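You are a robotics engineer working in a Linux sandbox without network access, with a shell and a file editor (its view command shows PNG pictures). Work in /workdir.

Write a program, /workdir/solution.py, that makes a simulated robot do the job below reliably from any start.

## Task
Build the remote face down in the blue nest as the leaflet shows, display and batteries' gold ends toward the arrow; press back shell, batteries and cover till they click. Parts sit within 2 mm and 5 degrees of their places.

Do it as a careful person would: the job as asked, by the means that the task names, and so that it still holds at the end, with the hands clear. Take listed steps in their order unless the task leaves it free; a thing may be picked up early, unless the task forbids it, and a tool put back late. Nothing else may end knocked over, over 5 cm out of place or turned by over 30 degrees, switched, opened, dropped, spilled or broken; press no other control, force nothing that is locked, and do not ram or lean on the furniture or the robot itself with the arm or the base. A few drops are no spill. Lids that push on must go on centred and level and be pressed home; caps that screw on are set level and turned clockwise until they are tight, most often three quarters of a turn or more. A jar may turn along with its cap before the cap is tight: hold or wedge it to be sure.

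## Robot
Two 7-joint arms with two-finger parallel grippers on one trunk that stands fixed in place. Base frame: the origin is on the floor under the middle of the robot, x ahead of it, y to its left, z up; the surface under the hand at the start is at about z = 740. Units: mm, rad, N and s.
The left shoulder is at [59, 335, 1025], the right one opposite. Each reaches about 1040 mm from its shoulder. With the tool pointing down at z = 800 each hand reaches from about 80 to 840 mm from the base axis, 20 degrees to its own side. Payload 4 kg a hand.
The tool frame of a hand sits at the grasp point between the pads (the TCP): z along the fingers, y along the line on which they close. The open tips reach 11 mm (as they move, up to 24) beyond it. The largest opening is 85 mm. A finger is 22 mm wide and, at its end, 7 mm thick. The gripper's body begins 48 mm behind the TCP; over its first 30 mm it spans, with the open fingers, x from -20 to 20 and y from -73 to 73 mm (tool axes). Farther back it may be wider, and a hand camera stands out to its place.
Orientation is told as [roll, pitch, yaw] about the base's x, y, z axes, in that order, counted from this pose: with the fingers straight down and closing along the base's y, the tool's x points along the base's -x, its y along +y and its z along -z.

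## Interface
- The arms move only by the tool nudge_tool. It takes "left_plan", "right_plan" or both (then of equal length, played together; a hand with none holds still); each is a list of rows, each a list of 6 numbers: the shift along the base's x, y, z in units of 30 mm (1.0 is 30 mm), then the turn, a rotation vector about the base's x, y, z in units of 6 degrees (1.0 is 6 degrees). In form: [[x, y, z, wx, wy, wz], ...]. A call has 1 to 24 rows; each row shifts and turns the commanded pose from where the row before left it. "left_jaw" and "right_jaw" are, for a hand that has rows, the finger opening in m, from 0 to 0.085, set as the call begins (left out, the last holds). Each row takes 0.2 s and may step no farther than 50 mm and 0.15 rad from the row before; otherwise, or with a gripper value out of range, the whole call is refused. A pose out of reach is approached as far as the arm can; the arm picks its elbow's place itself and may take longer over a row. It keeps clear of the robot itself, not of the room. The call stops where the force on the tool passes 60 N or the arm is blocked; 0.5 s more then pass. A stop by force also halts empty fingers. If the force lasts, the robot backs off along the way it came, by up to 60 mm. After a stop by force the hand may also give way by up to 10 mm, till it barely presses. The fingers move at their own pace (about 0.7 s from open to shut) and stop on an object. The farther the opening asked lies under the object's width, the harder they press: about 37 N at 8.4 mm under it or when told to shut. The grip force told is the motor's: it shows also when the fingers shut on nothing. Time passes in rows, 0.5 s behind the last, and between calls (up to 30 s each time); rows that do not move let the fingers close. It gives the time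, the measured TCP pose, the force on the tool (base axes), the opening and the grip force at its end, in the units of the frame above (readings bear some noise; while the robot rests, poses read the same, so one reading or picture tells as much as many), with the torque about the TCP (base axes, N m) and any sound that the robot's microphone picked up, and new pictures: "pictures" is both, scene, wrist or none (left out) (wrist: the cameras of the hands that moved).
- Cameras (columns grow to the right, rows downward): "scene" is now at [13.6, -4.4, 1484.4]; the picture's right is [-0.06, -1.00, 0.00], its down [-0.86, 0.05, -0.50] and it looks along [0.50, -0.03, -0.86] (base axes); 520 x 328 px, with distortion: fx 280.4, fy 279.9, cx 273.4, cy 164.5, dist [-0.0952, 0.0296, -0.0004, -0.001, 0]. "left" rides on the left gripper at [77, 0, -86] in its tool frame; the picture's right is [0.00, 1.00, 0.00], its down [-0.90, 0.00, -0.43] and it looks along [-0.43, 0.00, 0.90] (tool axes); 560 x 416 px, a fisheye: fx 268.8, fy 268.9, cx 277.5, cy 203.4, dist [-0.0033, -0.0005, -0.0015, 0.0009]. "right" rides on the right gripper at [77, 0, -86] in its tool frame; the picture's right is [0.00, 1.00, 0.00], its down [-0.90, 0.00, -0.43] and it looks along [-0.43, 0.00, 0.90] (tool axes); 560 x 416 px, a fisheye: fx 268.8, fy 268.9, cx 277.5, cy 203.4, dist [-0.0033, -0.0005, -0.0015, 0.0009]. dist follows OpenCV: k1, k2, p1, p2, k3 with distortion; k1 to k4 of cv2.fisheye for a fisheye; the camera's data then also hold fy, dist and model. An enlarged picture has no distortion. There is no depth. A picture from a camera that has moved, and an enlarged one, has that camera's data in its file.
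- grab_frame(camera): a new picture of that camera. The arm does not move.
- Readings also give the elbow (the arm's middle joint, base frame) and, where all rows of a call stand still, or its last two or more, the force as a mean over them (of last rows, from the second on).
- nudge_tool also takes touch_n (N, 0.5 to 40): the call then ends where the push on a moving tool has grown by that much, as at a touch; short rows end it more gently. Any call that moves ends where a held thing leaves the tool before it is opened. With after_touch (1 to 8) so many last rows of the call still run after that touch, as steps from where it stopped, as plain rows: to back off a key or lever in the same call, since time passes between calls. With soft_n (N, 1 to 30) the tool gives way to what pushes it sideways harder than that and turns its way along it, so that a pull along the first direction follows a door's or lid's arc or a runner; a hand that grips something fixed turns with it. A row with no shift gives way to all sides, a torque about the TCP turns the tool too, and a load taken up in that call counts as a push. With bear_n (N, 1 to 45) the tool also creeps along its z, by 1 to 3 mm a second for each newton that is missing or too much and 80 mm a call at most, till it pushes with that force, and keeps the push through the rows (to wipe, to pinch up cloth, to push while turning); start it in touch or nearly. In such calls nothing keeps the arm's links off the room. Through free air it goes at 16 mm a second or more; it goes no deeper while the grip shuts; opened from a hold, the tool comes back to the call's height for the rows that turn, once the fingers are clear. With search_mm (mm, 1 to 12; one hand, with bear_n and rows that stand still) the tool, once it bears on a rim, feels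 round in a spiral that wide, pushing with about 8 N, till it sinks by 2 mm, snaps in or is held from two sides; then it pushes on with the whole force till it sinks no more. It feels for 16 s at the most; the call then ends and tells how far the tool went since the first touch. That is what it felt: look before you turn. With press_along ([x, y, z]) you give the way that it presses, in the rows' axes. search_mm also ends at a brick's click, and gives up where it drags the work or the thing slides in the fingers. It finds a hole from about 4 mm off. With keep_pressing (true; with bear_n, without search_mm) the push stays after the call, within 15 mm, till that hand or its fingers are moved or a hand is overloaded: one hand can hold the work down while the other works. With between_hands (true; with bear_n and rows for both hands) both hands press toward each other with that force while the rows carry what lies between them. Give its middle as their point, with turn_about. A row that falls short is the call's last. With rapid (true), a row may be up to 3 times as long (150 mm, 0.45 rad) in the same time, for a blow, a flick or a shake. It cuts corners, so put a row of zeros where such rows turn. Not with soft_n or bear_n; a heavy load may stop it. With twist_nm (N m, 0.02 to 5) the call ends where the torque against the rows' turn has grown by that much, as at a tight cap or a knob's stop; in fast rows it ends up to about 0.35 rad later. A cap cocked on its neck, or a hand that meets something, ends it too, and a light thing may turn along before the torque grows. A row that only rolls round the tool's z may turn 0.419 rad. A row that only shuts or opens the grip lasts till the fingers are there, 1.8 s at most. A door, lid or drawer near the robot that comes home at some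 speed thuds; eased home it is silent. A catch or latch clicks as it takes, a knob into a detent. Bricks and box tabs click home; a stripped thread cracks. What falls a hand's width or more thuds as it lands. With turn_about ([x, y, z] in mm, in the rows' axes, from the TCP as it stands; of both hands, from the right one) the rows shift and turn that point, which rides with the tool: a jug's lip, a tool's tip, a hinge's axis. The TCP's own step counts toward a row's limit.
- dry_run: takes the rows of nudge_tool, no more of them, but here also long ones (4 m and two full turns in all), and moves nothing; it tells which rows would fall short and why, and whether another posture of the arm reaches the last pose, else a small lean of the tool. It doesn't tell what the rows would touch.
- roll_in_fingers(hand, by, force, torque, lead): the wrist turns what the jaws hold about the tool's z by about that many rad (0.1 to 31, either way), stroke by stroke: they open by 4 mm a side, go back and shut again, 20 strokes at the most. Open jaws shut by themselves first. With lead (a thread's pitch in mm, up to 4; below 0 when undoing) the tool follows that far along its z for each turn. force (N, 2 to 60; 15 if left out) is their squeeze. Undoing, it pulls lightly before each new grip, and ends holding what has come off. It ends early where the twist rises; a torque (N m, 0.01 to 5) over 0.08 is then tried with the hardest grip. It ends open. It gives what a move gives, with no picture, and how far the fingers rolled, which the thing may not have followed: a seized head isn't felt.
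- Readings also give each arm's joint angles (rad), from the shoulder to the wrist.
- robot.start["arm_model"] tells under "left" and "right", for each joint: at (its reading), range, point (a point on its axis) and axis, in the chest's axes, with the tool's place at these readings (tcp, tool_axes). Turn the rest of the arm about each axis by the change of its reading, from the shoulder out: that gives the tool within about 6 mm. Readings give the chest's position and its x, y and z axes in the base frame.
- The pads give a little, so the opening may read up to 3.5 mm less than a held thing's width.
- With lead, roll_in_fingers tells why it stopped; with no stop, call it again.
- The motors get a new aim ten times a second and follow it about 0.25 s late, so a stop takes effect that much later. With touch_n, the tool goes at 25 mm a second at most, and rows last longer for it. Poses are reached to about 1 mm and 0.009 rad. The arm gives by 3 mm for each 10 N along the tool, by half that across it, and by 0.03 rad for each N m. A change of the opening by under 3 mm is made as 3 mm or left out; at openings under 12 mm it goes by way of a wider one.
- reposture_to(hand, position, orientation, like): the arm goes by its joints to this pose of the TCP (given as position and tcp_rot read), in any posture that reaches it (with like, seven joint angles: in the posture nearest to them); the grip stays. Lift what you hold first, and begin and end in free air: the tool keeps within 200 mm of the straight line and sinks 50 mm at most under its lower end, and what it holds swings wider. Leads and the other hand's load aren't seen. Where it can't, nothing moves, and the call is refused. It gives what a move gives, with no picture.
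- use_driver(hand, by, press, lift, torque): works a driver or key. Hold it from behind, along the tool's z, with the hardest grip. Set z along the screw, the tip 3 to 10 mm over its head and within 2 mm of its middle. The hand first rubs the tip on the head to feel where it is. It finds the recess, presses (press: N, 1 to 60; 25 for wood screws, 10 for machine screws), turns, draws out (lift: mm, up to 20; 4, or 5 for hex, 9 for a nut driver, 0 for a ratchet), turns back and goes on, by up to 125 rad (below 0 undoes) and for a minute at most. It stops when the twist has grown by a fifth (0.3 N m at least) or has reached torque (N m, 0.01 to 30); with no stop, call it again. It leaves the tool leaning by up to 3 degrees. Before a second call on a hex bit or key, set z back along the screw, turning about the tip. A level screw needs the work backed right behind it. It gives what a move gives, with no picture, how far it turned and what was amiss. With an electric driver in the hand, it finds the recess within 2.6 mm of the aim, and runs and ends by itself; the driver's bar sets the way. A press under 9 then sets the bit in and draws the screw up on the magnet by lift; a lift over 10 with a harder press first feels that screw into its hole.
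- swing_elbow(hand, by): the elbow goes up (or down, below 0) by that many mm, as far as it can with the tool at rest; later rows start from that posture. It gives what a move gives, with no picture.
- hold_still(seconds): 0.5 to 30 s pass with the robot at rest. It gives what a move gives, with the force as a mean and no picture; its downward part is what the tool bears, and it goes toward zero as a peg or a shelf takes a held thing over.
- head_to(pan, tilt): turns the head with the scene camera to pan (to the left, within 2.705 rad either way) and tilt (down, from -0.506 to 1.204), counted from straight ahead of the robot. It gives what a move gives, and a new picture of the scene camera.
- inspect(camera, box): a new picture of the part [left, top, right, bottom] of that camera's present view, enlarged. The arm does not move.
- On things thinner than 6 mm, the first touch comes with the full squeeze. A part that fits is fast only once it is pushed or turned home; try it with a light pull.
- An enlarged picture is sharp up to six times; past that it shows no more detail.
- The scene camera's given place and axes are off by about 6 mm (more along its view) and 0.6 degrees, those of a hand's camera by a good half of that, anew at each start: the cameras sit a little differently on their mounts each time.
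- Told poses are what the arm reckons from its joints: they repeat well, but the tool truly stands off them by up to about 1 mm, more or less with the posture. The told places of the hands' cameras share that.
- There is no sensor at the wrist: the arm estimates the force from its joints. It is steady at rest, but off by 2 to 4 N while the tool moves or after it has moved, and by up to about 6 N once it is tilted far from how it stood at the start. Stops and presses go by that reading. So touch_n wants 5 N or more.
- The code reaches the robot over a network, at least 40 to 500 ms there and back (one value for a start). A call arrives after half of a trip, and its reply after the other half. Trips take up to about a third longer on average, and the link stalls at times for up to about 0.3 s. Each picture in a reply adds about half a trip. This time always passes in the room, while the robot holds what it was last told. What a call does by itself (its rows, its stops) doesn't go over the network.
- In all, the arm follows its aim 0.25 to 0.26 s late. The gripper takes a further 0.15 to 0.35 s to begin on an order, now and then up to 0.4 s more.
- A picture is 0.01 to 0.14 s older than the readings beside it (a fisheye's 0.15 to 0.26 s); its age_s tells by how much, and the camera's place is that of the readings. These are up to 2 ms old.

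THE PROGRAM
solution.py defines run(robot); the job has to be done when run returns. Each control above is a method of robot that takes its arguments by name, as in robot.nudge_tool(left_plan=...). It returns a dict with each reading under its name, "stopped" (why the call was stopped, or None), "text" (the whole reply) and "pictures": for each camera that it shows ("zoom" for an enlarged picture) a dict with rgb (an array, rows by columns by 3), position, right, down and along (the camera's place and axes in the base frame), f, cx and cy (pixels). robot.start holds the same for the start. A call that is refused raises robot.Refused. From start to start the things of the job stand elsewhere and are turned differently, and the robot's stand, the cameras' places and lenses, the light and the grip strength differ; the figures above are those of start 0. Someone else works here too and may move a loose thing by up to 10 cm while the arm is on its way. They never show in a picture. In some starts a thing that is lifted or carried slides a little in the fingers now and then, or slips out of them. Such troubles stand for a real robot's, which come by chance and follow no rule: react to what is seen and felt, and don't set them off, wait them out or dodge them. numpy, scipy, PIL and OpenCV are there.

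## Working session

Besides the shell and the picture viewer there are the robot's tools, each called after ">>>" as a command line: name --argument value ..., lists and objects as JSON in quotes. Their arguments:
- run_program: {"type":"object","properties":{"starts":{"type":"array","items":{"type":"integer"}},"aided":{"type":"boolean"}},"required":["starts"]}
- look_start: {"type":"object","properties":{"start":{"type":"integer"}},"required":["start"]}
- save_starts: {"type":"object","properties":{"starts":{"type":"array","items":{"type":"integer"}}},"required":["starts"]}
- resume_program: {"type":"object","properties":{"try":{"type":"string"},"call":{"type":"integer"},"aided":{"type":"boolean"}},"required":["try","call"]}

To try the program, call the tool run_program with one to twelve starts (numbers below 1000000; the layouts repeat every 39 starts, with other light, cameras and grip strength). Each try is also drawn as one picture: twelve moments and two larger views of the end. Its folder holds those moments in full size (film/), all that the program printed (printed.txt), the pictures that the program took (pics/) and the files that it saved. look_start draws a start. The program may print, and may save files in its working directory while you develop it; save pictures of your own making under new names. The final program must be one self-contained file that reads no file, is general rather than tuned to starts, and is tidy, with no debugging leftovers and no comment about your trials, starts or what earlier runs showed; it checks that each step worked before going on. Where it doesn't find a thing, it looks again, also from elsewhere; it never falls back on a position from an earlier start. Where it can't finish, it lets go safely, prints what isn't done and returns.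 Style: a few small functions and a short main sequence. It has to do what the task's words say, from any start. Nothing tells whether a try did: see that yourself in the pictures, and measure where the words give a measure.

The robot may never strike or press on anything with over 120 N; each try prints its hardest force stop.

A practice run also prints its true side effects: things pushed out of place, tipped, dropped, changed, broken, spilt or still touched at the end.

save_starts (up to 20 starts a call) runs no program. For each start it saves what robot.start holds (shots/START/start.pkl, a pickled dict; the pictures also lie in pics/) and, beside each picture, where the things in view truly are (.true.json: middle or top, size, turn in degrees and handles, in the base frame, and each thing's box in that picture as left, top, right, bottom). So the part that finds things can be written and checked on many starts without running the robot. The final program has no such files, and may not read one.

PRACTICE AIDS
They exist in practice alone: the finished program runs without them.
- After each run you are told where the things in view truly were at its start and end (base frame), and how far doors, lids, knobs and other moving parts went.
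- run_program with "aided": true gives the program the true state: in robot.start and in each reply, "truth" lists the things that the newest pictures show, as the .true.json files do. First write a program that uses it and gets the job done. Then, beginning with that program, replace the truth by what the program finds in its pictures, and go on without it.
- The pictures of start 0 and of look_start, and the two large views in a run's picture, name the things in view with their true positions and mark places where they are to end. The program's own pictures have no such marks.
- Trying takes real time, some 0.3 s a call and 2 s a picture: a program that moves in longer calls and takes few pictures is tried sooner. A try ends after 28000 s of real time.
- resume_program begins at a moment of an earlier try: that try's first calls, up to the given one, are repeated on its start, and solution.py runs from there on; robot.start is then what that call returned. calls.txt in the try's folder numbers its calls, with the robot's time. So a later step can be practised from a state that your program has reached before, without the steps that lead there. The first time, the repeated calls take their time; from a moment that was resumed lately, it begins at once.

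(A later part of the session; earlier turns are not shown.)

```bash
cd /workdir && cat src/2_vision.py src/9_debug.py; cat dev/aid.py; cat dev/sum.sh
```

```text
# ---------------------------------------------------------------- seeing


def soft(value, low, high):
    return np.clip((value - low) / (high - low), 0, 1)


def sample(image, pixels):
    return cv2.remap(image, pixels.astype(np.float32), None, cv2.INTER_LINEAR, borderMode=cv2.BORDER_REPLICATE)


class View:
    """An enlarged picture, with the camera that took it and, for a hand's camera, the arm."""

    def __init__(self, picture, arm=None):
        self.arm, self.rgb = arm, picture['rgb']
        self.focal, self.centre = picture['f'], np.array([picture['cx'], picture['cy']])
        self.told = camera_pose(picture)
        self.smooth = cv2.GaussianBlur(self.rgb.astype(np.float32) + 8, (0, 0), 1.0)
        self.light = np.log(self.smooth)
        self.clear = np.pad(np.ones(np.subtract(self.rgb.shape[:2], 10), np.uint8), 5)
        if arm:
            self.hand, self.opening = arm.pose, arm.opening

    @property
    def camera(self):
        return self.told @ self.arm.camera_error if self.arm else self.told

    def pixels(self, points):
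        seen = carried(inv(self.camera), points)
        return self.centre + self.focal * seen[..., :2] / np.maximum(seen[..., 2:], 1)

    def shows(self, points):
        """Which points lie in the picture and not behind the gripper or a blanked thing."""
        column, row = np.moveaxis(self.pixels(points).clip(0, np.array(self.clear.shape[::-1]) - 1).astype(int), -1, 0)
        clear = self.clear[row, column] > 0
        if self.arm:
            eye = carried(inv(self.hand), self.camera[:3, 3])
            ray = carried(inv(self.hand), points) - eye
            for x in (-12, 12):
                share = (x - eye[0]) / np.maximum(ray[..., 0], 1e-3)
                gap, z = self.opening / 2 - abs(eye[1] + share * ray[..., 1]), eye[2] + share * ray[..., 2]
                clear &= (share > 1) | (z < -tip(self.opening) - 1) | (gap > np.where(z > 15, min(8, self.opening / 8), 0.7)) & (z < 42)
        return clear

    def blank(self, shape, T):
        """Leaves out what lies behind a thing from now on."""
        length, width, height = np.add(shape.size, 1)
        corners = product((-length, length), (-width, width), (shape.underside[0, 2], height))
        cv2.fillConvexPoly(self.clear, cv2.convexHull(self.pixels(carried(T, list(corners))).astype(np.int32)), 0)

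    @cached_property
    def tints(self):
        """Red and blue against green, and lightness, all counted from the table's."""
        red, green, blue = np.moveaxis(self.light, 2, 0)
        tints = np.dstack([red - green, blue - green, (red + green + blue) / 3])
        table = tints[(abs(tints[..., 0] + 0.18) < 0.1) & (abs(tints[..., 1] + 0.1) < 0.07)]
        return tints - (np.median(table, 0) if len(table) > 3000 else [-0.18, -0.1, np.median(tints[..., 2])])


def camera_pose(picture):
    left, _, right = np.linalg.svd(np.column_stack([picture['right'], picture['down'], picture['along']]))
    T = pose(*picture['position'])
    T[:3, :3] = left @ right
    return T


def colour_share(tints, colour):
    """From 0 to 1, how surely the tints are of that colour."""
    red, blue, light = np.moveaxis(tints, -1, 0)
    tests = {
        'other': lambda: 1 - tests['white'](),
        'white': lambda: soft(np.hypot(red - 0.15, blue - 0.1), 0.11, 0.06) * soft(light, -0.3, 0.1),
        'grey': lambda: soft(np.hypot(red - 0.09, blue - 0.16), 0.1, 0.05) * soft(light, -0.3, -0.05),
        'blue': lambda: soft(blue - red, 0.25, 0.45) * soft(blue, 0.2, 0.3),
        'green': lambda: soft(red + blue, -0.05, -0.25) * soft(red, 0.1, 0),
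        'gold': lambda: soft(red - blue, 0.4, 0.7) * soft(2 * red + 1.6 * blue, 0.1, -0.1),
        'orange': lambda: soft(red - blue, 0.3, 0.55) * soft(red, 0.3, 0.4) * soft(2 * red + 1.6 * blue, 0, 0.2),
        'red': lambda: soft(red, 0.3, 0.55) * soft(blue, -0.1, 0.05)}
    return tests[colour]().astype(np.float32)


def outline(shape, T, eye):
    """The edge samples as they stand out for an eye: points and tangents in the part's frame, and shades.
    Where a side shows as so thin a strip that its two edges cannot be told apart, they are left out."""
    eye = carried(inv(T), eye)
    roll = pose(roll=np.degrees(np.arctan2(-eye[1], eye[2])) if shape.rolls else 0)[:3, :3]
    eye = eye @ roll
    x, y, low, high, nx, ny, shade = shape.edges.T
    strip = (nx * (eye[0] - x) + ny * (eye[1] - y)) * (high - low) / eye[2]
    plain = (strip < 0.3) | (strip > 1.1) | (shade >= RED)
    points, tangents = np.c_[x, y, np.where(strip > 0, low, high)], np.c_[-ny, nx, 0 * nx]
    return points[plain] @ roll.T, tangents[plain] @ roll.T, shade[plain].astype(int)


def peak(curves, merit):
    """For each curve, the place and height of its summit of most merit; the height is 0 where it has none."""
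    before, here, after = curves[:, :-2], curves[:, 1:-1], curves[:, 2:]
    merit = merit[:, 1:-1] * (here >= before) * (here >= after)
    best = np.arange(len(curves)), merit.argmax(1)
    before, here, after = before[best], here[best], after[best]
    return best[1] + 1 + np.clip((before - after) / np.minimum(before - 2 * here + after, -1e-6) / 2, -0.5, 0.5), here * (merit[best] > 0)


def match(view, shape, T, reach):
    """Seeks each edge sample within reach of where T puts it. Gives the samples in view, the pixels at which they
    were found, their normals per mm and how clear they were."""
    points, tangents, shade = outline(shape, T, view.camera[:3, 3])
    shown = view.shows(carried(T, points))
    if shown.sum() < 3:
        return np.zeros((0, 3)), np.zeros((0, 2)), np.zeros((0, 2)), np.zeros(0)
    points, tangents, shade = points[shown], tangents[shown], shade[shown]
    pixels = view.pixels(carried(T, points))
    along = view.pixels(carried(T, points + tangents)) - pixels
    along /= norm(along, axis=1, keepdims=True)
    inward = np.c_[along[:, 1], -along[:, 0]]
    scale = view.focal / carried(inv(view.camera) @ T, points)[:, 2].clip(20)
    span = int(reach * np.median(scale)) + 4
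    steps = np.arange(-span, span + 1)
    tracks = pixels[:, None] + inward[:, None] * steps[:, None]
    profile = sum(sample(view.smooth, tracks + aside * along[:, None]) for aside in (-1.5, 0, 1.5)) / 3
    slope = np.gradient(np.log(profile), axis=1)
    strength = np.where(shade[:, None] == ANY, norm(slope, axis=2) / 1.5, (slope * CONTRASTS[shade, None]).sum(2))
    rough, height = peak(strength, np.sqrt(strength.clip(0, 0.15)) * np.exp(-(steps / span) ** 2))
    steep = norm(np.gradient(profile, axis=1), axis=2)
    near = (abs(steps + span - rough[:, None]) < 0.7 * scale[:, None] + 1) * steep
    fine, found = peak(steep, near)
    shift = np.where(found > 0, fine, rough) - span
    return points, pixels + inward * shift[:, None], inward / scale[:, None], soft(height, 0.008, 0.03)


def misses(view, T, matched):
    """By how many mm the samples miss the edges that were found."""
    points, pixels, normals, _ = matched
    return ((view.pixels(carried(T, points)) - pixels) * normals).sum(1)


def solve(errors, weights, start, doubt, slack):
    """Least squares that ignores errors far beyond slack, with a pull of the unknowns toward 0 within doubt."""
    x, doubt = np.array(start, float), np.array(doubt, float)
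    now = errors(x)
    slopes = np.column_stack([(errors(x + step) - now) / 0.01 for step in np.eye(len(x)) * 0.01])
    for widen in (4, 2, 1, 1):
        trust = weights / (1 + (now / slack / widen) ** 2) / (slack + 0.25) ** 2
        step = -np.linalg.solve((slopes.T * trust) @ slopes + np.diag(doubt ** -2.0), (slopes.T * trust) @ now + x / doubt ** 2)
        x, now = x + step, now + slopes @ step
    return x


def fit(views, shape, guess, reaches, doubt, shift=(0, 0)):
    """The pose that lays the shape's edges on those in the views, and the share of them that then agree."""
    x = np.r_[shift, 0, 0, 0, 0]
    for reach in reaches:
        matches = [match(view, shape, guess @ pose(*x), reach) for view in views]

        def errors(x):
            T = guess @ pose(*x)
            return np.concatenate([misses(view, T, matched) for view, matched in zip(views, matches)])
        weights = np.concatenate([matched[3] for matched in matches])
        x = solve(errors, weights, x, doubt, reach / 3)
    agree = weights * soft(abs(errors(x)), 0.7, 0.35)
    return guess @ pose(*x), agree.sum() / max(len(agree), len(shape.edges) / 2)


def best_fit(views, shape, guess, doubt):
    """The best of several fits round the guess, since a single one may catch on a neighbouring edge."""
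    fits = [fit(views, shape, guess, (1.2, 0.7, 0.5), doubt, shift) for shift in product((0, 1.3, -1.3), repeat=2)]
    return max(fits + [fit(views, shape, guess, (4, 3, 2, 1.2, 0.7, 0.5), doubt)], key=lambda found: found[1])


def calibrate(arm, views, nest):
    """Finds how the hand's camera sits on its mount from several views of the nest. Gives the nest's pose."""
    x, seen = np.zeros(9), [fit([view], NEST, nest, (10, 6, 3, 1.5, 0.8), (9, 9, 5, 5, 1, 1))[0] for view in views]

    def errors(x):
        arm.camera_error = pose(*x[:6])
        return np.concatenate([misses(view, nest @ pose(x[6], x[7], 0, x[8]), matched) for view, matched in zip(views, matches)])
    for reach in (0.8, 1.5, 0.8, 0.5):
        matches = [match(view, NEST, T, reach) for view, T in zip(views, seen)]
        x = solve(errors, np.concatenate([matched[3] for matched in matches]), x, (4, 4, 4, 0.5, 0.5, 0.5, 20, 20, 9), reach)
        errors(x)
        seen = [nest @ pose(x[6], x[7], 0, x[8])] * len(views)
    return seen[0]


def colour_score(views, shape, T):
    """How well the colours at T are those of the shape."""
    scores = []
    for colour, points in shape.colours.items():
        points = carried(T, points)
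        shares = [colour_share(sample(view.tints, view.pixels(points)[None])[0], colour)[view.shows(points)] for view in views]
        scores.append(max(share.sum() / len(points) for share in shares))
    return np.prod(scores)


class Plan:
    """A view redrawn from straight above at 1 mm a pixel, with how strongly edges run in each of 16 directions."""
    HALF, LEVEL = 330, TABLE + 11

    def __init__(self, view, allowed):
        self.view = view
        ray = view.camera[:3, :3] @ [*(np.array(view.rgb.shape[1::-1]) / 2 - view.centre) / view.focal, 1]
        self.corner = (view.camera[:3, 3] + ray * (self.LEVEL - view.camera[2, 3]) / ray[2])[:2] - self.HALF
        cells = np.moveaxis(np.mgrid[:2 * self.HALF, :2 * self.HALF], 0, 2)
        points = np.dstack([cells + self.corner, np.full(cells.shape[:2], self.LEVEL)])
        pixels, self.shown = view.pixels(points), view.shows(points)
        self.allowed = self.shown & allowed(view.camera[:3, 3], points)
        self.tints = sample(view.tints, pixels)
        light = sample(view.light, pixels)
        slope = np.stack([cv2.Sobel(light, -1, 0, 1), cv2.Sobel(light, -1, 1, 0)], -1) / 8
        steepest = np.take_along_axis(slope, norm(slope, axis=3).argmax(2)[..., None, None], 2)[:, :, 0]
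        self.edges = np.stack([self.directions(slope.mean(2), False), self.directions(steepest, True)])

    def directions(self, slope, either_way):
        size = norm(slope, axis=2)
        clear, layers = soft(size, 0.015, 0.06) * self.shown, []
        for turn in np.arange(16) * np.pi / 8:
            facing = -(slope @ np.float32([np.cos(turn), np.sin(turn)])) / (size + 1e-6)
            layer = clear * soft(abs(facing) if either_way else facing, 0.8, 0.96)
            layers.append(cv2.GaussianBlur(cv2.dilate(np.uint8(255 * layer), np.ones((3, 3))), (0, 0), 1.0))
        return np.stack(layers)

    def search(self, shape, count=3):
        """The likeliest level poses of the shape, with their scores."""
        size = 2 * self.HALF
        shares = {colour: cv2.blur(colour_share(self.tints, colour) * self.allowed, (3, 3)) for colour in shape.colours}
        main, anchor = next(iter(shape.colours.items()))
        anchor = np.mean(anchor, 0)[:2]
        blot = max(3, int(np.ptp(shape.colours[main], axis=0).min(initial=99, where=[True, True, False])))
        cells = 2 * np.argwhere(cv2.blur(shares[main], (blot, blot))[::2, ::2] > 0.3)
        if not len(cells):
            return []
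        cells = cells[::1 + len(cells) // 8000] @ [size, 1]
        edges = shape.edges[::1 + len(shape.edges) // 100]
        yaws = np.arange(0, 180 if shape.twin else 360, np.clip(250 / max(shape.size[:2]), 4, 10))
        scores = np.zeros((len(yaws), len(cells)))
        for score, yaw in zip(scores, yaws):
            turn = pose(yaw=yaw)[:2, :2]

            def taken(image, points, layers=0):
                offsets = np.round((points[:, :2] - anchor) @ turn.T).astype(int) @ [size, 1] + layers * size * size
                return image.ravel().take(cells[:, None] + offsets, mode='clip').mean(1)
            facing = np.degrees(np.arctan2(edges[:, 5], edges[:, 4])) + yaw + 180 * (edges[:, 6] == DARK)
            layers = np.round(facing / 22.5).astype(int) % 16 + 16 * ~np.isin(edges[:, 6], (LIGHT, DARK))
            score += taken(self.edges, edges, layers) / 255
            score += sum(taken(shares[c], np.array(p)) for c, p in shape.colours.items()) / len(shares) / 2
        found = []
        for _ in range(count):
            i, j = np.unravel_index(scores.argmax(), scores.shape)
            at = pose(*(self.corner + divmod(cells[j], size)), self.LEVEL - shape.edges[:, 3].mean(), yaws[i])
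            found.append((scores[i, j], at @ pose(*-anchor)))
            near = np.hypot(cells // size - cells[j] // size, cells % size - cells[j] % size) < 12
            scores[np.ix_(abs((yaws - yaws[i] + 180) % 360 - 180) < 30, near)] = 0
        return found


def candidates(plans, shape):
    """Poses at which the plans' views may show the shape, with their scores, the best first."""
    views, found = [plan.view for plan in plans], []
    hits = sorted(((score, T, plan.view) for plan in plans for score, T in plan.search(shape)), key=lambda hit: -hit[0])
    for _, T, view in hits[:12]:
        ray = T[:3, 3] - view.camera[:3, 3]
        near = [v for v in views if v.shows(carried(T, shape.edges[:, :3])).mean() > 0.5] or [view]
        guesses = [pose(*ray * (TABLE + height - T[2, 3]) / ray[2]) @ T for height in (1, 7, 13, 19)]
        T, agreement = max((fit(near, shape, guess, (4, 3, 2, 1.2, 0.7), (5, 5, 4, 8, shape.sway, shape.sway)) for guess in guesses), key=lambda f: f[1])
        if TABLE - 6 < T[2, 3] < TABLE + 42 and tilt(T) < 40:
            found.append((agreement * (0.3 + 0.7 * colour_score(near, shape, T)), T))
    return sorted(found, key=lambda f: -f[0])


# ================= DEBUG (not part of the final program)
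import pickle, traceback, time as _time, sys as _sys
np.set_printoptions(suppress=True, linewidth=220, precision=2)
import io
_out, _print = io.StringIO(), print
def print(*a): _print(*a, file=_out)
LOG, TAG, B, MOVES = [], ['start'], [None], []
def _rel(T):
    b = B[0]
    return six(inv(b.nest) @ T).round(1) if b and b.nest is not None and T is not None else None
_read = Arm.read
def _read2(self, reply):
    self.reply = reply
    return _read(self, reply)
Arm.read = _read2
_look = Arm.look
def _look2(self, target, size):
    v = _look(self, target, size)
    v.index = len(LOG)
    LOG.append(dict(rgb=v.rgb, f=v.focal, cx=v.centre[0], cy=v.centre[1], position=v.told[:3, 3], right=v.told[:3, 0], down=v.told[:3, 1], along=v.told[:3, 2],
                    tag=' '.join(TAG[-2:]), hand=self.name, H=v.hand, jaw=v.opening, truth=self.reply.get('truth'), fits=[], cal=self.camera_error))
    return v
Arm.look = _look2
_move = Arm.move
def _move2(self, *g, **k):
    try:
        return _move(self, *g, **k)
    finally:
        r = self.reply; h = self.name
        MOVES.append((h, self.pose, r[h + '_elbow'], r[h + '_joint angles'], B[0].nest if B[0] else None))
        heard = [l for l in r['text'].split('\n') if 'heard' in l]
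        if r['stopped'] or heard or 'touch_n' in k or 'bear_n' in k or (not g and 'opening' in k) or (g and norm(g[-1][:3, 3] - self.pose[:3, 3]) > 2):
            print(f"      mv {h[0]} t{r['time']:.0f}", _rel(self.pose), 'miss', (self.pose[:3, 3] - g[-1][:3, 3]).round(1) if g else '', 'F', r[h + '_wrist_force'], 'w', r[h + '_grip_width'], r[h + '_finger_force'], (r['stopped'] or '')[:90 if 'search_mm' not in k else 400], heard or '', r['text'][:300].replace(chr(10), '|') if 'bear_n' in k else '')
Arm.move = _move2
_rep = Arm.unfold
def _rep2(self):
    _rep(self); print('      unfold', self.name, six(self.pose).round(), self.reply[self.name + '_joint angles'], self.reply['stopped'])
Arm.unfold = _rep2
_fit = fit
NAMES = {id(v): k for k, v in list(globals().items()) if isinstance(v, Shape)}
NAMES.update({id(v): NAMES[id(k)] for k, v in IN_PLACE.items()})
def fit(views, shape, guess, *a, **k):
    T, q = _fit(views, shape, guess, *a, **k)
    who = _sys._getframe(1).f_code.co_name
    if who == 'measure_grip': NAMES[id(shape)] = NAMES[id(B[0].held[0].shape)]
    if who not in ('<genexpr>', '<listcomp>', 'candidates', 'calibrate', 'best_fit'): _note(who, views, shape, guess, T, q)
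    return T, q
def _note(who, views, shape, guess, T, q):
    for v in views:
        if hasattr(v, 'index'): LOG[v.index]['fits'].append((who, NAMES.get(id(shape)), T, q, guess))
    print(f"      fit {who} {NAMES.get(id(shape))} {[getattr(v, 'index', -1) for v in views]} q{q:.2f}", _rel(T), 'd', six(inv(guess) @ T).round(1))
_best_fit = best_fit
def best_fit(views, shape, guess, *a):
    T, q = _best_fit(views, shape, guess, *a)
    _note(_sys._getframe(1).f_code.co_name, views, shape, guess, T, q)
    return T, q
def _wrap(name):
    f = globals()[name]
    def g(*a, **k):
        part = next((x for x in a if isinstance(x, Part)), None)
        if isinstance(a[0], Bench): B[0] = a[0]
        gr = next((x for x in a if isinstance(x, Grasp)), None)
        print('  ' * (len(TAG) - 1) + name, part.name if part else '', (gr.arm.name, six(gr.hand).round(1), gr.width, round(gr.cost, 1)) if gr else '')
        TAG.append(name + (' ' + part.name.split()[0] if part else ''))
        try:
            return f(*a, **k)
        finally:
            TAG.pop()
            b = B[0]
            if name == 'locate' and part.pose is not None:
                off = b.offset(part, part.pose)
                print('      =>', part.name, NAMES[id(part.shape)], _rel(part.pose), ('off %s' % off.round(1)) if norm(off[:2]) < 30 else '')
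            if name == 'take_stock' and b.nest is not None:
                print('nest', six(b.nest), 'leaflet', _rel(b.leaflet), [six(arm.camera_error) for arm in b.arms])
                for p in b.parts: print('   ', p.name, NAMES[id(p.shape)], _rel(p.pose))
    globals()[name] = g
for _n in ('take_stock', 'measure_nest', 'survey', 'locate', 'pick', 'insert', 'set_aside', 'press', 'pull_apart', 'stand_up', 'coax', 'untangle'):
    if _n in globals(): _wrap(_n)
_run = run
def run(robot):
    try:
        _run(robot)
    except Exception:
        traceback.print_exc(file=_out)
    finally:
        for z in LOG: z['rgb'] = cv2.imencode('.jpg', np.ascontiguousarray(z['rgb']), [1, 97])[1]
        pickle.dump(LOG, open('log.pkl', 'wb'))
        pickle.dump(MOVES, open('moves.pkl', 'wb'))
        b = B[0]
        print('cpu', round(_time.process_time()), 'MB', __import__('resource').getrusage(0).ru_maxrss // 1024, 'pictures', len(LOG), 'done', [p.name for p in b.parts if p.done] if b else None)
        open('dbg.txt', 'w').write(_out.getvalue())
        _print(_out.getvalue().splitlines()[-2][:60])
np.set_printoptions(suppress=True, linewidth=220, precision=1)
import pickle
PICS = []
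def arms(robot):
    out = []
    for n in ('left', 'right'):
        a = Arm.__new__(Arm); a.robot, a.name, a.side = robot, n, 1 if n == 'left' else -1
        a.shoulder = np.array([60.0, 330.0 * a.side, 1025.0]); a.read(robot.hold_still(seconds=0.5)); a.aim = a.pose; a.camera_error = np.eye(4)
        a.lens = robot.grab_frame(camera=n)['pictures'][n]; out.append(a)
    return out
def truths(robot, cams=('scene', 'left')):
    return {x['name']: x for c in cams for x in robot.grab_frame(camera=c)['truth']}
def tp(t): return pose(*t['centre'][:2], t['foot_top_z'][0], t['yaw'] + 90)
def say(robot, tag, a, r, host):
    t = truths(robot)
    rel = six(inv(tp(t[host])) @ tp(t['display']))[[0, 1, 3]].round() if host in t and 'display' in t else None
    print(tag, 'F', r[a.name + '_wrist_force'], 'w', a.opening, a.pose[:3, 3], 'rel', rel, [(t[n]['foot_top_z'], t[n]['tilt']) for n in ('display', host) if n in t], (r['stopped'] or '')[30:60])
    return t
def shot(a, p, size, tag):
    PICS.append(dict(rgb=a.look(np.array(p, float), size).rgb, tag=tag)); pickle.dump(PICS, open('log.pkl', 'wb'))
def take(a, H, w, sq=8):
    a.move(cruising(a.aim), cruising(H), raised(H, 15), opening=w + 7, rest=2)
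    a.move(raised(H, -0.5), step=3, touch_n=7); a.move(opening=w - sq, rest=5)
def put(a, H, w):
    a.move(raised(a.aim, 10), step=4); a.move(cruising(a.aim), cruising(H), raised(H, 18), rest=2)
    a.move(raised(H, -3), step=2, touch_n=6); a.move(opening=w + 6, rest=4); a.move(raised(a.aim, 50), step=10)
def bring(robot, a, host, G, w, goal):
    for i in range(3):
        try:
            take(a, tp(truths(robot)[host]) @ G, w); print('grip', a.opening)
            return put(a, goal @ G, w)
        except Setback as e:
            print(e); a.move(raised(a.aim, 40), opening=w + 7)
#!/bin/sh
# sum.sh RUNPREFIX : setbacks and unusual steps per start
for d in /workdir/runs/$1_start*; do
  echo "== ${d##*/}: $(grep -E '^(The remote|Not in|Traceback)' $d/dbg.txt | cut -c1-50) | $(tail -n1 $d/dbg.txt | cut -d' ' -f1-6) | minq $(grep -oE 'fit (pick|measure_grip) [A-Z_]+ \[[0-9]+\] q[0-9.]+' $d/dbg.txt | awk '{print $5, $2, $3}' | sort | head -1)"
  grep -E "^ *(Setback|Giving|set_aside|coax|stand_up|untangle|survey|press|pick)" $d/dbg.txt | sed -E "s/^ +//; s/\('(l|r)[a-z]+'.*, \(?(np.float64\()?(-?[0-9.]+)\)*$/\1\3/; s/stopped in row [0-9]+ \((left|right) hand\): /!/; s/; the commanded.*//; s/the (left|right) arm did not get through: /\1 /; s/^pick ([a-z]+).* ([lr][-0-9.]+)$/\1:\2/; s/^(press|set_aside|coax|stand_up|untangle) ([a-z]+).*/\1(\2)/; s/Setback: (.*)/<\1>/; s/ +$//" | tail -n +2 | tr '\n' ' ' | cut -c1-${2:-700}; echo
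done
```

```bash
cd /workdir && dev/sum.sh 039 900; grep -n -B3 -A25 "pick battery cover" runs/039_start13/dbg.txt | cut -c1-200 | head -80
```

```text
== 039_start13: The remote is built. | cpu 34 MB 430 pictures 92 | minq q0.00 pick COVER
front:l-0.2 display:l0.1 keypad:l0.4 infrared:l1.2 circuit:l-0.2 back:l0.2 press(back) first:r0.2 press(first) second:r0.3 press(second) battery:r-0.4 <the battery cover has moved> battery:r3.6 press(battery) 

== 039_start15: The remote is built. | cpu 34 MB 434 pictures 96 | minq q0.72 measure_grip BATTERY
untangle(front) set_aside(front) front:l-0.3 front:l2.3 display:l0.6 keypad:l-0.1 infrared:r0.2 circuit:l-0.1 back:l0.1 press(back) first:r0.2 press(first) second:r0.3 press(second) battery:r1.1 press(battery) 

== 039_start17: The remote is built. | cpu 37 MB 434 pictures 100 | minq q0.66 measure_grip COVER
set_aside(keypad) keypad:r0.2 set_aside(front) front:l10.5 front:l-0.2 set_aside(display) display:l0.1 display:l2.2 keypad:r0.0 infrared:r-0.3 circuit:l0.1 back:r-0.2 press(back) first:r0.1 press(first) second:r0.2 press(second) battery:r-0.1 press(battery) 

== 039_start18: The remote is built. | cpu 31 MB 430 pictures 94 | minq q0.48 measure_grip BATTERY
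front:l0.1 set_aside(keypad) keypad:l1.3 display:l0.0 keypad:l-0.0 infrared:l1.8 circuit:l-0.4 back:r0.3 press(back) first:r0.6 press(first) second:r0.4 press(second) battery:l-0.0 press(battery) 

== 039_start19: The remote is built. | cpu 34 MB 417 pictures 94 | minq q0.71 measure_grip BOARD
front:l-0.1 display:l0.6 keypad:l-0.4 infrared:r0.2 circuit:l0.2 circuit:l0.4 back:l0.1 press(back) first:r0.2 press(first) second:r0.3 press(second) battery:r0.2 press(battery) 

== 039_start20: The remote is built. | cpu 36 MB 425 pictures 92 | minq q0.61 measure_grip COVER
set_aside(front) front:l0.9 front:l3.7 display:l0.6 keypad:l-0.2 infrared:l1.8 circuit:l0.1 back:l0.2 press(back) first:r0.8 press(first) second:r0.5 press(second) battery:r0.2 press(battery) 

== 039_start21: The remote is built. | cpu 34 MB 424 pictures 94 | minq q0.67 measure_grip COVER
set_aside(circuit) circuit:l0.0 front:l-0.2 display:l0.1 keypad:l-0.0 infrared:r0.2 circuit:l0.0 back:l0.1 press(back) first:r0.2 press(first) second:r0.3 press(second) battery:r-0.3 press(battery) 

215-locate battery cover 
216-      fit check COVER [80, 81] q1.00 [   1.5 -427.2  -11.9  142.5    0.2    0.1] d [ 0.3  0.8 -0.9  0.1  4.9 -1. ]
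217-      => battery cover COVER [   1.5 -427.2  -11.9  142.5    0.2    0.1] 
218:pick battery cover ('right', array([-0. , -0. , 21.6, -0. ,  0. ,  0. ]), 50.1, np.float64(-0.4))
219-      fit pick COVER [82] q0.00 [   1.5 -427.2  -11.9  142.5    0.2    0.1] d [-0. -0.  0. -0.  0.  0.]
220-Setback: the battery cover has moved
221-locate battery cover 
222-      fit check COVER [83, 84] q0.00 [   0.1 -426.2  -11.3  143.6   -0.5   -0.4] d [ 1.7  0.   0.6  1.1 -0.6 -0.6]
223-      fit check COVER [83, 84] q0.94 [ -48.  -398.8   -9.6  135.1    0.6   -7.6] d [-0.   0.3 -0.5  0.4  0.7  0.3]
224-      fit check COVER [83, 84] q0.50 [ -48.8 -408.2   -9.    44.9    0.     0.6] d [-0.6 -0.1 -0.3  0.1  2.6 -1.7]
225-      fit check COVER [83, 84] q0.52 [ -39.1 -407.5   -9.2  134.7   -0.3   -8. ] d [ 0.   0.5 -0.9  0.  -0.1  0.7]
226-      fit check COVER [83, 84] q0.48 [ -38.6 -398.3   -9.5   45.1   -2.3   -1.9] d [-0.  -0.  -0.2  0.   0.4 -0.4]
227-      => battery cover COVER [ -48.  -398.8   -9.6  135.1    0.6   -7.6] 
228:pick battery cover ('right', array([-10. ,  -1.3,  20.9, 180. ,   0. ,  -3.8]), 50.1, np.float64(3.6))
229-      fit pick COVER [85] q0.71 [ -46.6 -400.2   -9.6  135.6    0.6   -7.6] d [-2.   0.  -0.   0.5 -0.  -0. ]
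230-      mv r t513 [ -40.5 -408.2    9.7  -44.3   -0.6    3.9] miss [ 0.1 -0.1 -0.3] F [-0.2, 0.7, 1.3] w 56.4 0.0   
231-      mv r t515 [ -39.9 -408.2   11.2  -44.4   -0.5    3.7] miss  F [0.0, 0.7, 1.5] w 50.4 16.3   
232-insert  
233-      fit measure_grip COVER [86] q0.49 [-42.9  -0.6  43.    0.4  -0.1   0.1] d [ 1.9 -0.4 -0.2  0.1 -0.3 -0. ]
234-      fit measure_grip COVER [86] q0.78 [-43.5  -0.9  41.    0.5  -0.5   4.6] d [ 1.3 -0.7 -2.2  0.2 -0.7  4.4]
235-      fit drift NEST [86] q0.99 [ 0.1  0.7 -0.3 -0.2 -0.   0. ] d [ 0.1  0.7 -0.3 -0.2 -0.   0. ]
236-      fit measure_grip COVER [87] q0.86 [-45.3  -0.   27.4   0.7  -0.3   0.2] d [ 0.2 -0.3 -0.   0.9 -0.3  0.2]
237-      fit measure_grip COVER [87] q0.87 [-45.2   0.   27.4   0.4  -0.6   1.9] d [ 0.3 -0.3 -0.1  0.6 -0.7  2. ]
238-      fit drift NEST [87] q0.95 [ 0.1  0.7 -0.5 -0.1 -0.   0. ] d [ 0.1  0.7 -0.5 -0.1 -0.   0. ]
239-      mv r t528 [-55.9   1.2  40.2 178.7  -0.7   0.9] miss [0.7 0.5 3.4] F [-1.2, -0.9, 2.7] w 50.4 21.4   
240-      mv r t530 [-55.9   1.2  40.4 178.7  -0.8   0.8] miss  F [-0.5, -0.8, -1.5] w 55.2 0.0   
241-locate battery cover 
242-      fit check COVER [88, 89] q0.98 [-45.4   0.7  16.7  -0.3  -0.4  -0. ] d [-0.6  0.3  0.1 -0.3 -0.4 -0. ]
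243-      fit drift NEST [88, 89] q0.89 [-0.1  0.7 -0.2 -0.2 -0.1 -0. ] d [-0.1  0.7 -0.2 -0.2 -0.1 -0. ]
244-      => battery cover COVER [-45.3  -0.2  17.   -0.2  -0.3   0. ] off [-0.4  0.3  1.8 -0.3 -0.3  0. ]
245-press battery cover 
246-      mv r t547 [ -43.9    0.4   45.1 -179.8    0.1   -0.2] miss [ 1.4  0.6 35.7] F [-1.0, -0.7, 2.2] w 0.0 32.8 stopped in row 19 (right hand): the force on the tool changed by as much as was ask
247-locate battery cover 
248-      fit check COVER [90, 91] q0.89 [-45.8   0.6  14.8  -0.2  -1.   -0.2] d [-0.5  0.7 -0.2 -0.1 -0.7 -0.2]
249-      fit drift NEST [90, 91] q0.82 [-0.   0.7 -0.  -0.2 -0.1 -0. ] d [-0.   0.7 -0.  -0.2 -0.1 -0. ]
250-      => battery cover COVER [-45.7  -0.3  14.9  -0.   -1.   -0.2] off [-0.8  0.1 -0.3 -0.2 -1.  -0.2]
251-The remote is built.
252-cpu 34 MB 430 pictures 92 done ['front shell', 'display', 'keypad', 'infrared window', 'circuit board', 'back shell', 'first battery', 'second battery', 'battery cover']
```

>>> run_program --starts '[24,27,28,29,31,33,34]'

```text
start 24: the program ran to its end; ended at 734 s after 384 calls; force stops 0; side effects: none; picture: runs/040_start24/film.png
truly, at the start (base frame, mm): front shell middle [619.0, 479.0, 747.0], turned 86.0 degrees; rubber keypad middle [525.0, 353.0, 743.0], turned 151.0 degrees; display middle [725.0, 325.0, 755.0], turned -90.0 degrees; circuit board middle [688.0, 303.0, 759.0], turned -163.0 degrees; infrared window middle [694.0, -178.0, 749.0], turned -78.0 degrees; back shell middle [575.0, 9.0, 751.0], turned -98.0 degrees; small battery middle [627.0, -106.0, 757.0], turned -90.0 degrees; small battery middle [627.0, -181.0, 757.0], turned -90.0 degrees; battery cover middle [672.0, 115.0, 755.0], turned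 -24.0 degrees
truly, at the end (base frame, mm): front shell middle [675.0, 110.0, 756.0], turned -90.0 degrees; rubber keypad middle [662.0, 110.0, 754.0], turned -90.0 degrees; display middle [720.0, 109.0, 755.0], turned -90.0 degrees; circuit board middle [674.0, 110.0, 763.0], turned -90.0 degrees; back shell middle [675.0, 110.0, 765.0], turned -90.0 degrees; small battery middle [629.0, 98.0, 766.0], turned -91.0 degrees; small battery middle [629.0, 122.0, 766.0], turned -91.0 degrees; battery cover middle [630.0, 110.0, 770.0], turned -90.0 degrees
The remote is built.

start 27: the program ran to its end; ended at 606 s after 301 calls; force stops 0; side effects: none; picture: runs/040_start27/film.png
truly, at the start (base frame, mm): front shell middle [484.0, 155.0, 750.0], turned 38.0 degrees; rubber keypad middle [639.0, 523.0, 745.0], turned -102.0 degrees; display middle [644.0, 368.0, 751.0], turned -82.0 degrees; circuit board middle [733.0, 424.0, 749.0], turned -1.0 degrees; infrared window middle [614.0, -98.0, 749.0], turned -82.0 degrees; back shell middle [625.0, 25.0, 753.0], turned -90.0 degrees; small battery middle [577.0, -56.0, 757.0], turned -90.0 degrees; small battery middle [577.0, -131.0, 757.0], turned -90.0 degrees; battery cover middle [694.0, 186.0, 754.0], turned 179.0 degrees
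truly, at the end (base frame, mm): front shell middle [625.0, 160.0, 760.0], turned -90.0 degrees; rubber keypad middle [639.0, 523.0, 745.0], turned -102.0 degrees; display middle [644.0, 368.0, 751.0], turned -82.0 degrees; circuit board middle [733.0, 424.0, 749.0], turned -1.0 degrees; infrared window middle [614.0, -98.0, 749.0], turned -82.0 degrees; back shell middle [625.0, 25.0, 753.0], turned -90.0 degrees; small battery middle [577.0, -56.0, 757.0], turned -90.0 degrees; small battery middle [577.0, -131.0, 757.0], turned -90.0 degrees; battery cover middle [693.0, 183.0, 755.0], turned 179.0 degrees
Not in place: front shell, display, keypad, infrared window,

start 28: the program ran to its end; ended at 672 s after 366 calls; force stops 0; side effects: none; picture: runs/040_start28/film.png
truly, at the start (base frame, mm): front shell middle [586.0, 203.0, 757.0], turned 117.0 degrees; rubber keypad middle [507.0, 36.0, 749.0], turned -155.0 degrees; display middle [675.0, 225.0, 754.0], turned -90.0 degrees; circuit board middle [598.0, 333.0, 756.0], turned -124.0 degrees; infrared window middle [688.0, -264.0, 749.0], turned -101.0 degrees; back shell middle [690.0, -115.0, 753.0], turned 33.0 degrees; small battery middle [577.0, -206.0, 757.0], turned -90.0 degrees; small battery middle [577.0, -281.0, 757.0], turned -90.0 degrees; battery cover middle [568.0, -350.0, 745.0], turned -71.0 degrees
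truly, at the end (base frame, mm): front shell middle [625.0, 10.0, 756.0], turned -90.0 degrees; rubber keypad middle [612.0, 11.0, 754.0], turned -90.0 degrees; display middle [671.0, 10.0, 755.0], turned -90.0 degrees; circuit board middle [624.0, 11.0, 763.0], turned -90.0 degrees; infrared window middle [698.0, 10.0, 759.0], turned -90.0 degrees; back shell middle [625.0, 10.0, 765.0], turned -90.0 degrees; small battery middle [579.0, -1.0, 766.0], turned -91.0 degrees; small battery middle [579.0, 23.0, 766.0], turned -90.0 degrees; battery cover middle [580.0, 11.0, 770.0], turned -90.0 degrees
The remote is built.

start 29: the program ran to its end; ended at 667 s after 294 calls; force stops 0; side effects: none; picture: runs/040_start29/film.png
truly, at the start (base frame, mm): front shell middle [677.0, 144.0, 756.0], turned 8.0 degrees; rubber keypad middle [565.0, 324.0, 749.0], turned -121.0 degrees; display middle [725.0, 325.0, 754.0], turned -90.0 degrees; circuit board middle [707.0, 396.0, 758.0], turned 59.0 degrees; infrared window middle [638.0, -48.0, 749.0], turned -89.0 degrees; back shell middle [541.0, 139.0, 749.0], turned -177.0 degrees; small battery middle [627.0, -106.0, 757.0], turned -90.0 degrees; small battery middle [627.0, -181.0, 757.0], turned -90.0 degrees; battery cover middle [786.0, -201.0, 746.0], turned 121.0 degrees
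truly, at the end (base frame, mm): front shell middle [675.0, 111.0, 756.0], turned -90.0 degrees; rubber keypad middle [662.0, 111.0, 754.0], turned -90.0 degrees; display middle [721.0, 111.0, 755.0], turned -90.0 degrees; circuit board middle [674.0, 111.0, 763.0], turned -90.0 degrees; infrared window middle [748.0, 110.0, 759.0], turned -90.0 degrees; back shell middle [675.0, 111.0, 765.0], turned -90.0 degrees; small battery middle [629.0, 123.0, 766.0], turned -89.0 degrees; small battery middle [629.0, 99.0, 766.0], turned -91.0 degrees; battery cover middle [630.0, 111.0, 770.0], turned 90.0 degrees
The remote is built.

start 31: the program ran to its end; ended at 718 s after 342 calls; force stops 0; side effects: none; picture: runs/040_start31/film.png
truly, at the start (base frame, mm): front shell middle [604.0, 93.0, 750.0], turned 89.0 degrees; rubber keypad middle [536.0, 260.0, 750.0], turned -176.0 degrees; display middle [675.0, 225.0, 754.0], turned -90.0 degrees; circuit board middle [742.0, 338.0, 749.0], turned 75.0 degrees; infrared window middle [638.0, -249.0, 749.0], turned -68.0 degrees; back shell middle [538.0, -83.0, 751.0], turned 100.0 degrees; small battery middle [577.0, -206.0, 757.0], turned -90.0 degrees; small battery middle [577.0, -281.0, 757.0], turned -90.0 degrees; battery cover middle [737.0, -33.0, 748.0], turned -11.0 degrees; leaflet middle [889.0, 61.0, 873.0], turned -90.0 degrees
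truly, at the end (base frame, mm): front shell middle [625.0, 10.0, 756.0], turned -90.0 degrees; rubber keypad middle [612.0, 10.0, 754.0], turned -90.0 degrees; display middle [670.0, 10.0, 755.0], turned -91.0 degrees; circuit board middle [624.0, 10.0, 763.0], turned -90.0 degrees; infrared window middle [698.0, 10.0, 759.0], turned -91.0 degrees; back shell middle [625.0, 10.0, 765.0], turned -90.0 degrees; small battery middle [579.0, -2.0, 766.0], turned -91.0 degrees; small battery middle [579.0, 22.0, 766.0], turned -89.0 degrees; battery cover middle [580.0, 10.0, 770.0], turned -90.0 degrees
The remote is built.

start 33: the program ran to its end; ended at 633 s after 327 calls; force stops 0; side effects: none; picture: runs/040_start33/film.png
truly, at the start (base frame, mm): front shell middle [773.0, 211.0, 754.0], turned -114.0 degrees; rubber keypad middle [619.0, 267.0, 746.0], turned -34.0 degrees; display middle [769.0, 325.0, 754.0], turned -98.0 degrees; circuit board middle [702.0, 548.0, 746.0], turned 125.0 degrees; infrared window middle [693.0, -69.0, 749.0], turned -62.0 degrees; back shell middle [612.0, -232.0, 751.0], turned 86.0 degrees; small battery middle [677.0, -106.0, 757.0], turned -90.0 degrees; small battery middle [677.0, -181.0, 757.0], turned -90.0 degrees; battery cover middle [546.0, 67.0, 743.0], turned 111.0 degrees
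truly, at the end (base frame, mm): front shell middle [725.0, 110.0, 756.0], turned -90.0 degrees; rubber keypad middle [712.0, 110.0, 754.0], turned -90.0 degrees; display middle [771.0, 109.0, 755.0], turned -88.0 degrees; circuit board middle [724.0, 110.0, 764.0], turned -90.0 degrees; infrared window middle [798.0, 110.0, 759.0], turned -90.0 degrees; back shell middle [725.0, 110.0, 765.0], turned -90.0 degrees; small battery middle [679.0, 98.0, 766.0], turned -90.0 degrees; small battery middle [679.0, 122.0, 766.0], turned -89.0 degrees; battery cover middle [680.0, 110.0, 770.0], turned 90.0 degrees
The remote is built.

start 34: the program ran to its end; ended at 728 s after 341 calls; force stops 0; side effects: none; picture: runs/040_start34/film.png
truly, at the start (base frame, mm): front shell middle [509.0, 198.0, 749.0], turned -92.0 degrees; rubber keypad middle [470.0, 370.0, 743.0], turned -137.0 degrees; display middle [725.0, 375.0, 754.0], turned -90.0 degrees; circuit board middle [755.0, 475.0, 754.0], turned -106.0 degrees; infrared window middle [709.0, -127.0, 749.0], turned -62.0 degrees; back shell middle [715.0, 40.0, 753.0], turned -59.0 degrees; small battery middle [627.0, -56.0, 757.0], turned -90.0 degrees; small battery middle [627.0, -131.0, 757.0], turned -90.0 degrees; battery cover middle [474.0, -185.0, 743.0], turned -87.0 degrees
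truly, at the end (base frame, mm): front shell middle [675.0, 160.0, 756.0], turned -90.0 degrees; rubber keypad middle [662.0, 160.0, 754.0], turned -90.0 degrees; display middle [722.0, 160.0, 755.0], turned -91.0 degrees; circuit board middle [675.0, 160.0, 764.0], turned -90.0 degrees; infrared window middle [748.0, 160.0, 759.0], turned -90.0 degrees; back shell middle [675.0, 160.0, 765.0], turned -90.0 degrees; small battery middle [629.0, 148.0, 766.0], turned -91.0 degrees; small battery middle [629.0, 172.0, 766.0], turned -91.0 degrees; battery cover middle [630.0, 160.0, 770.0], turned 90.0 degrees
The remote is built.
```

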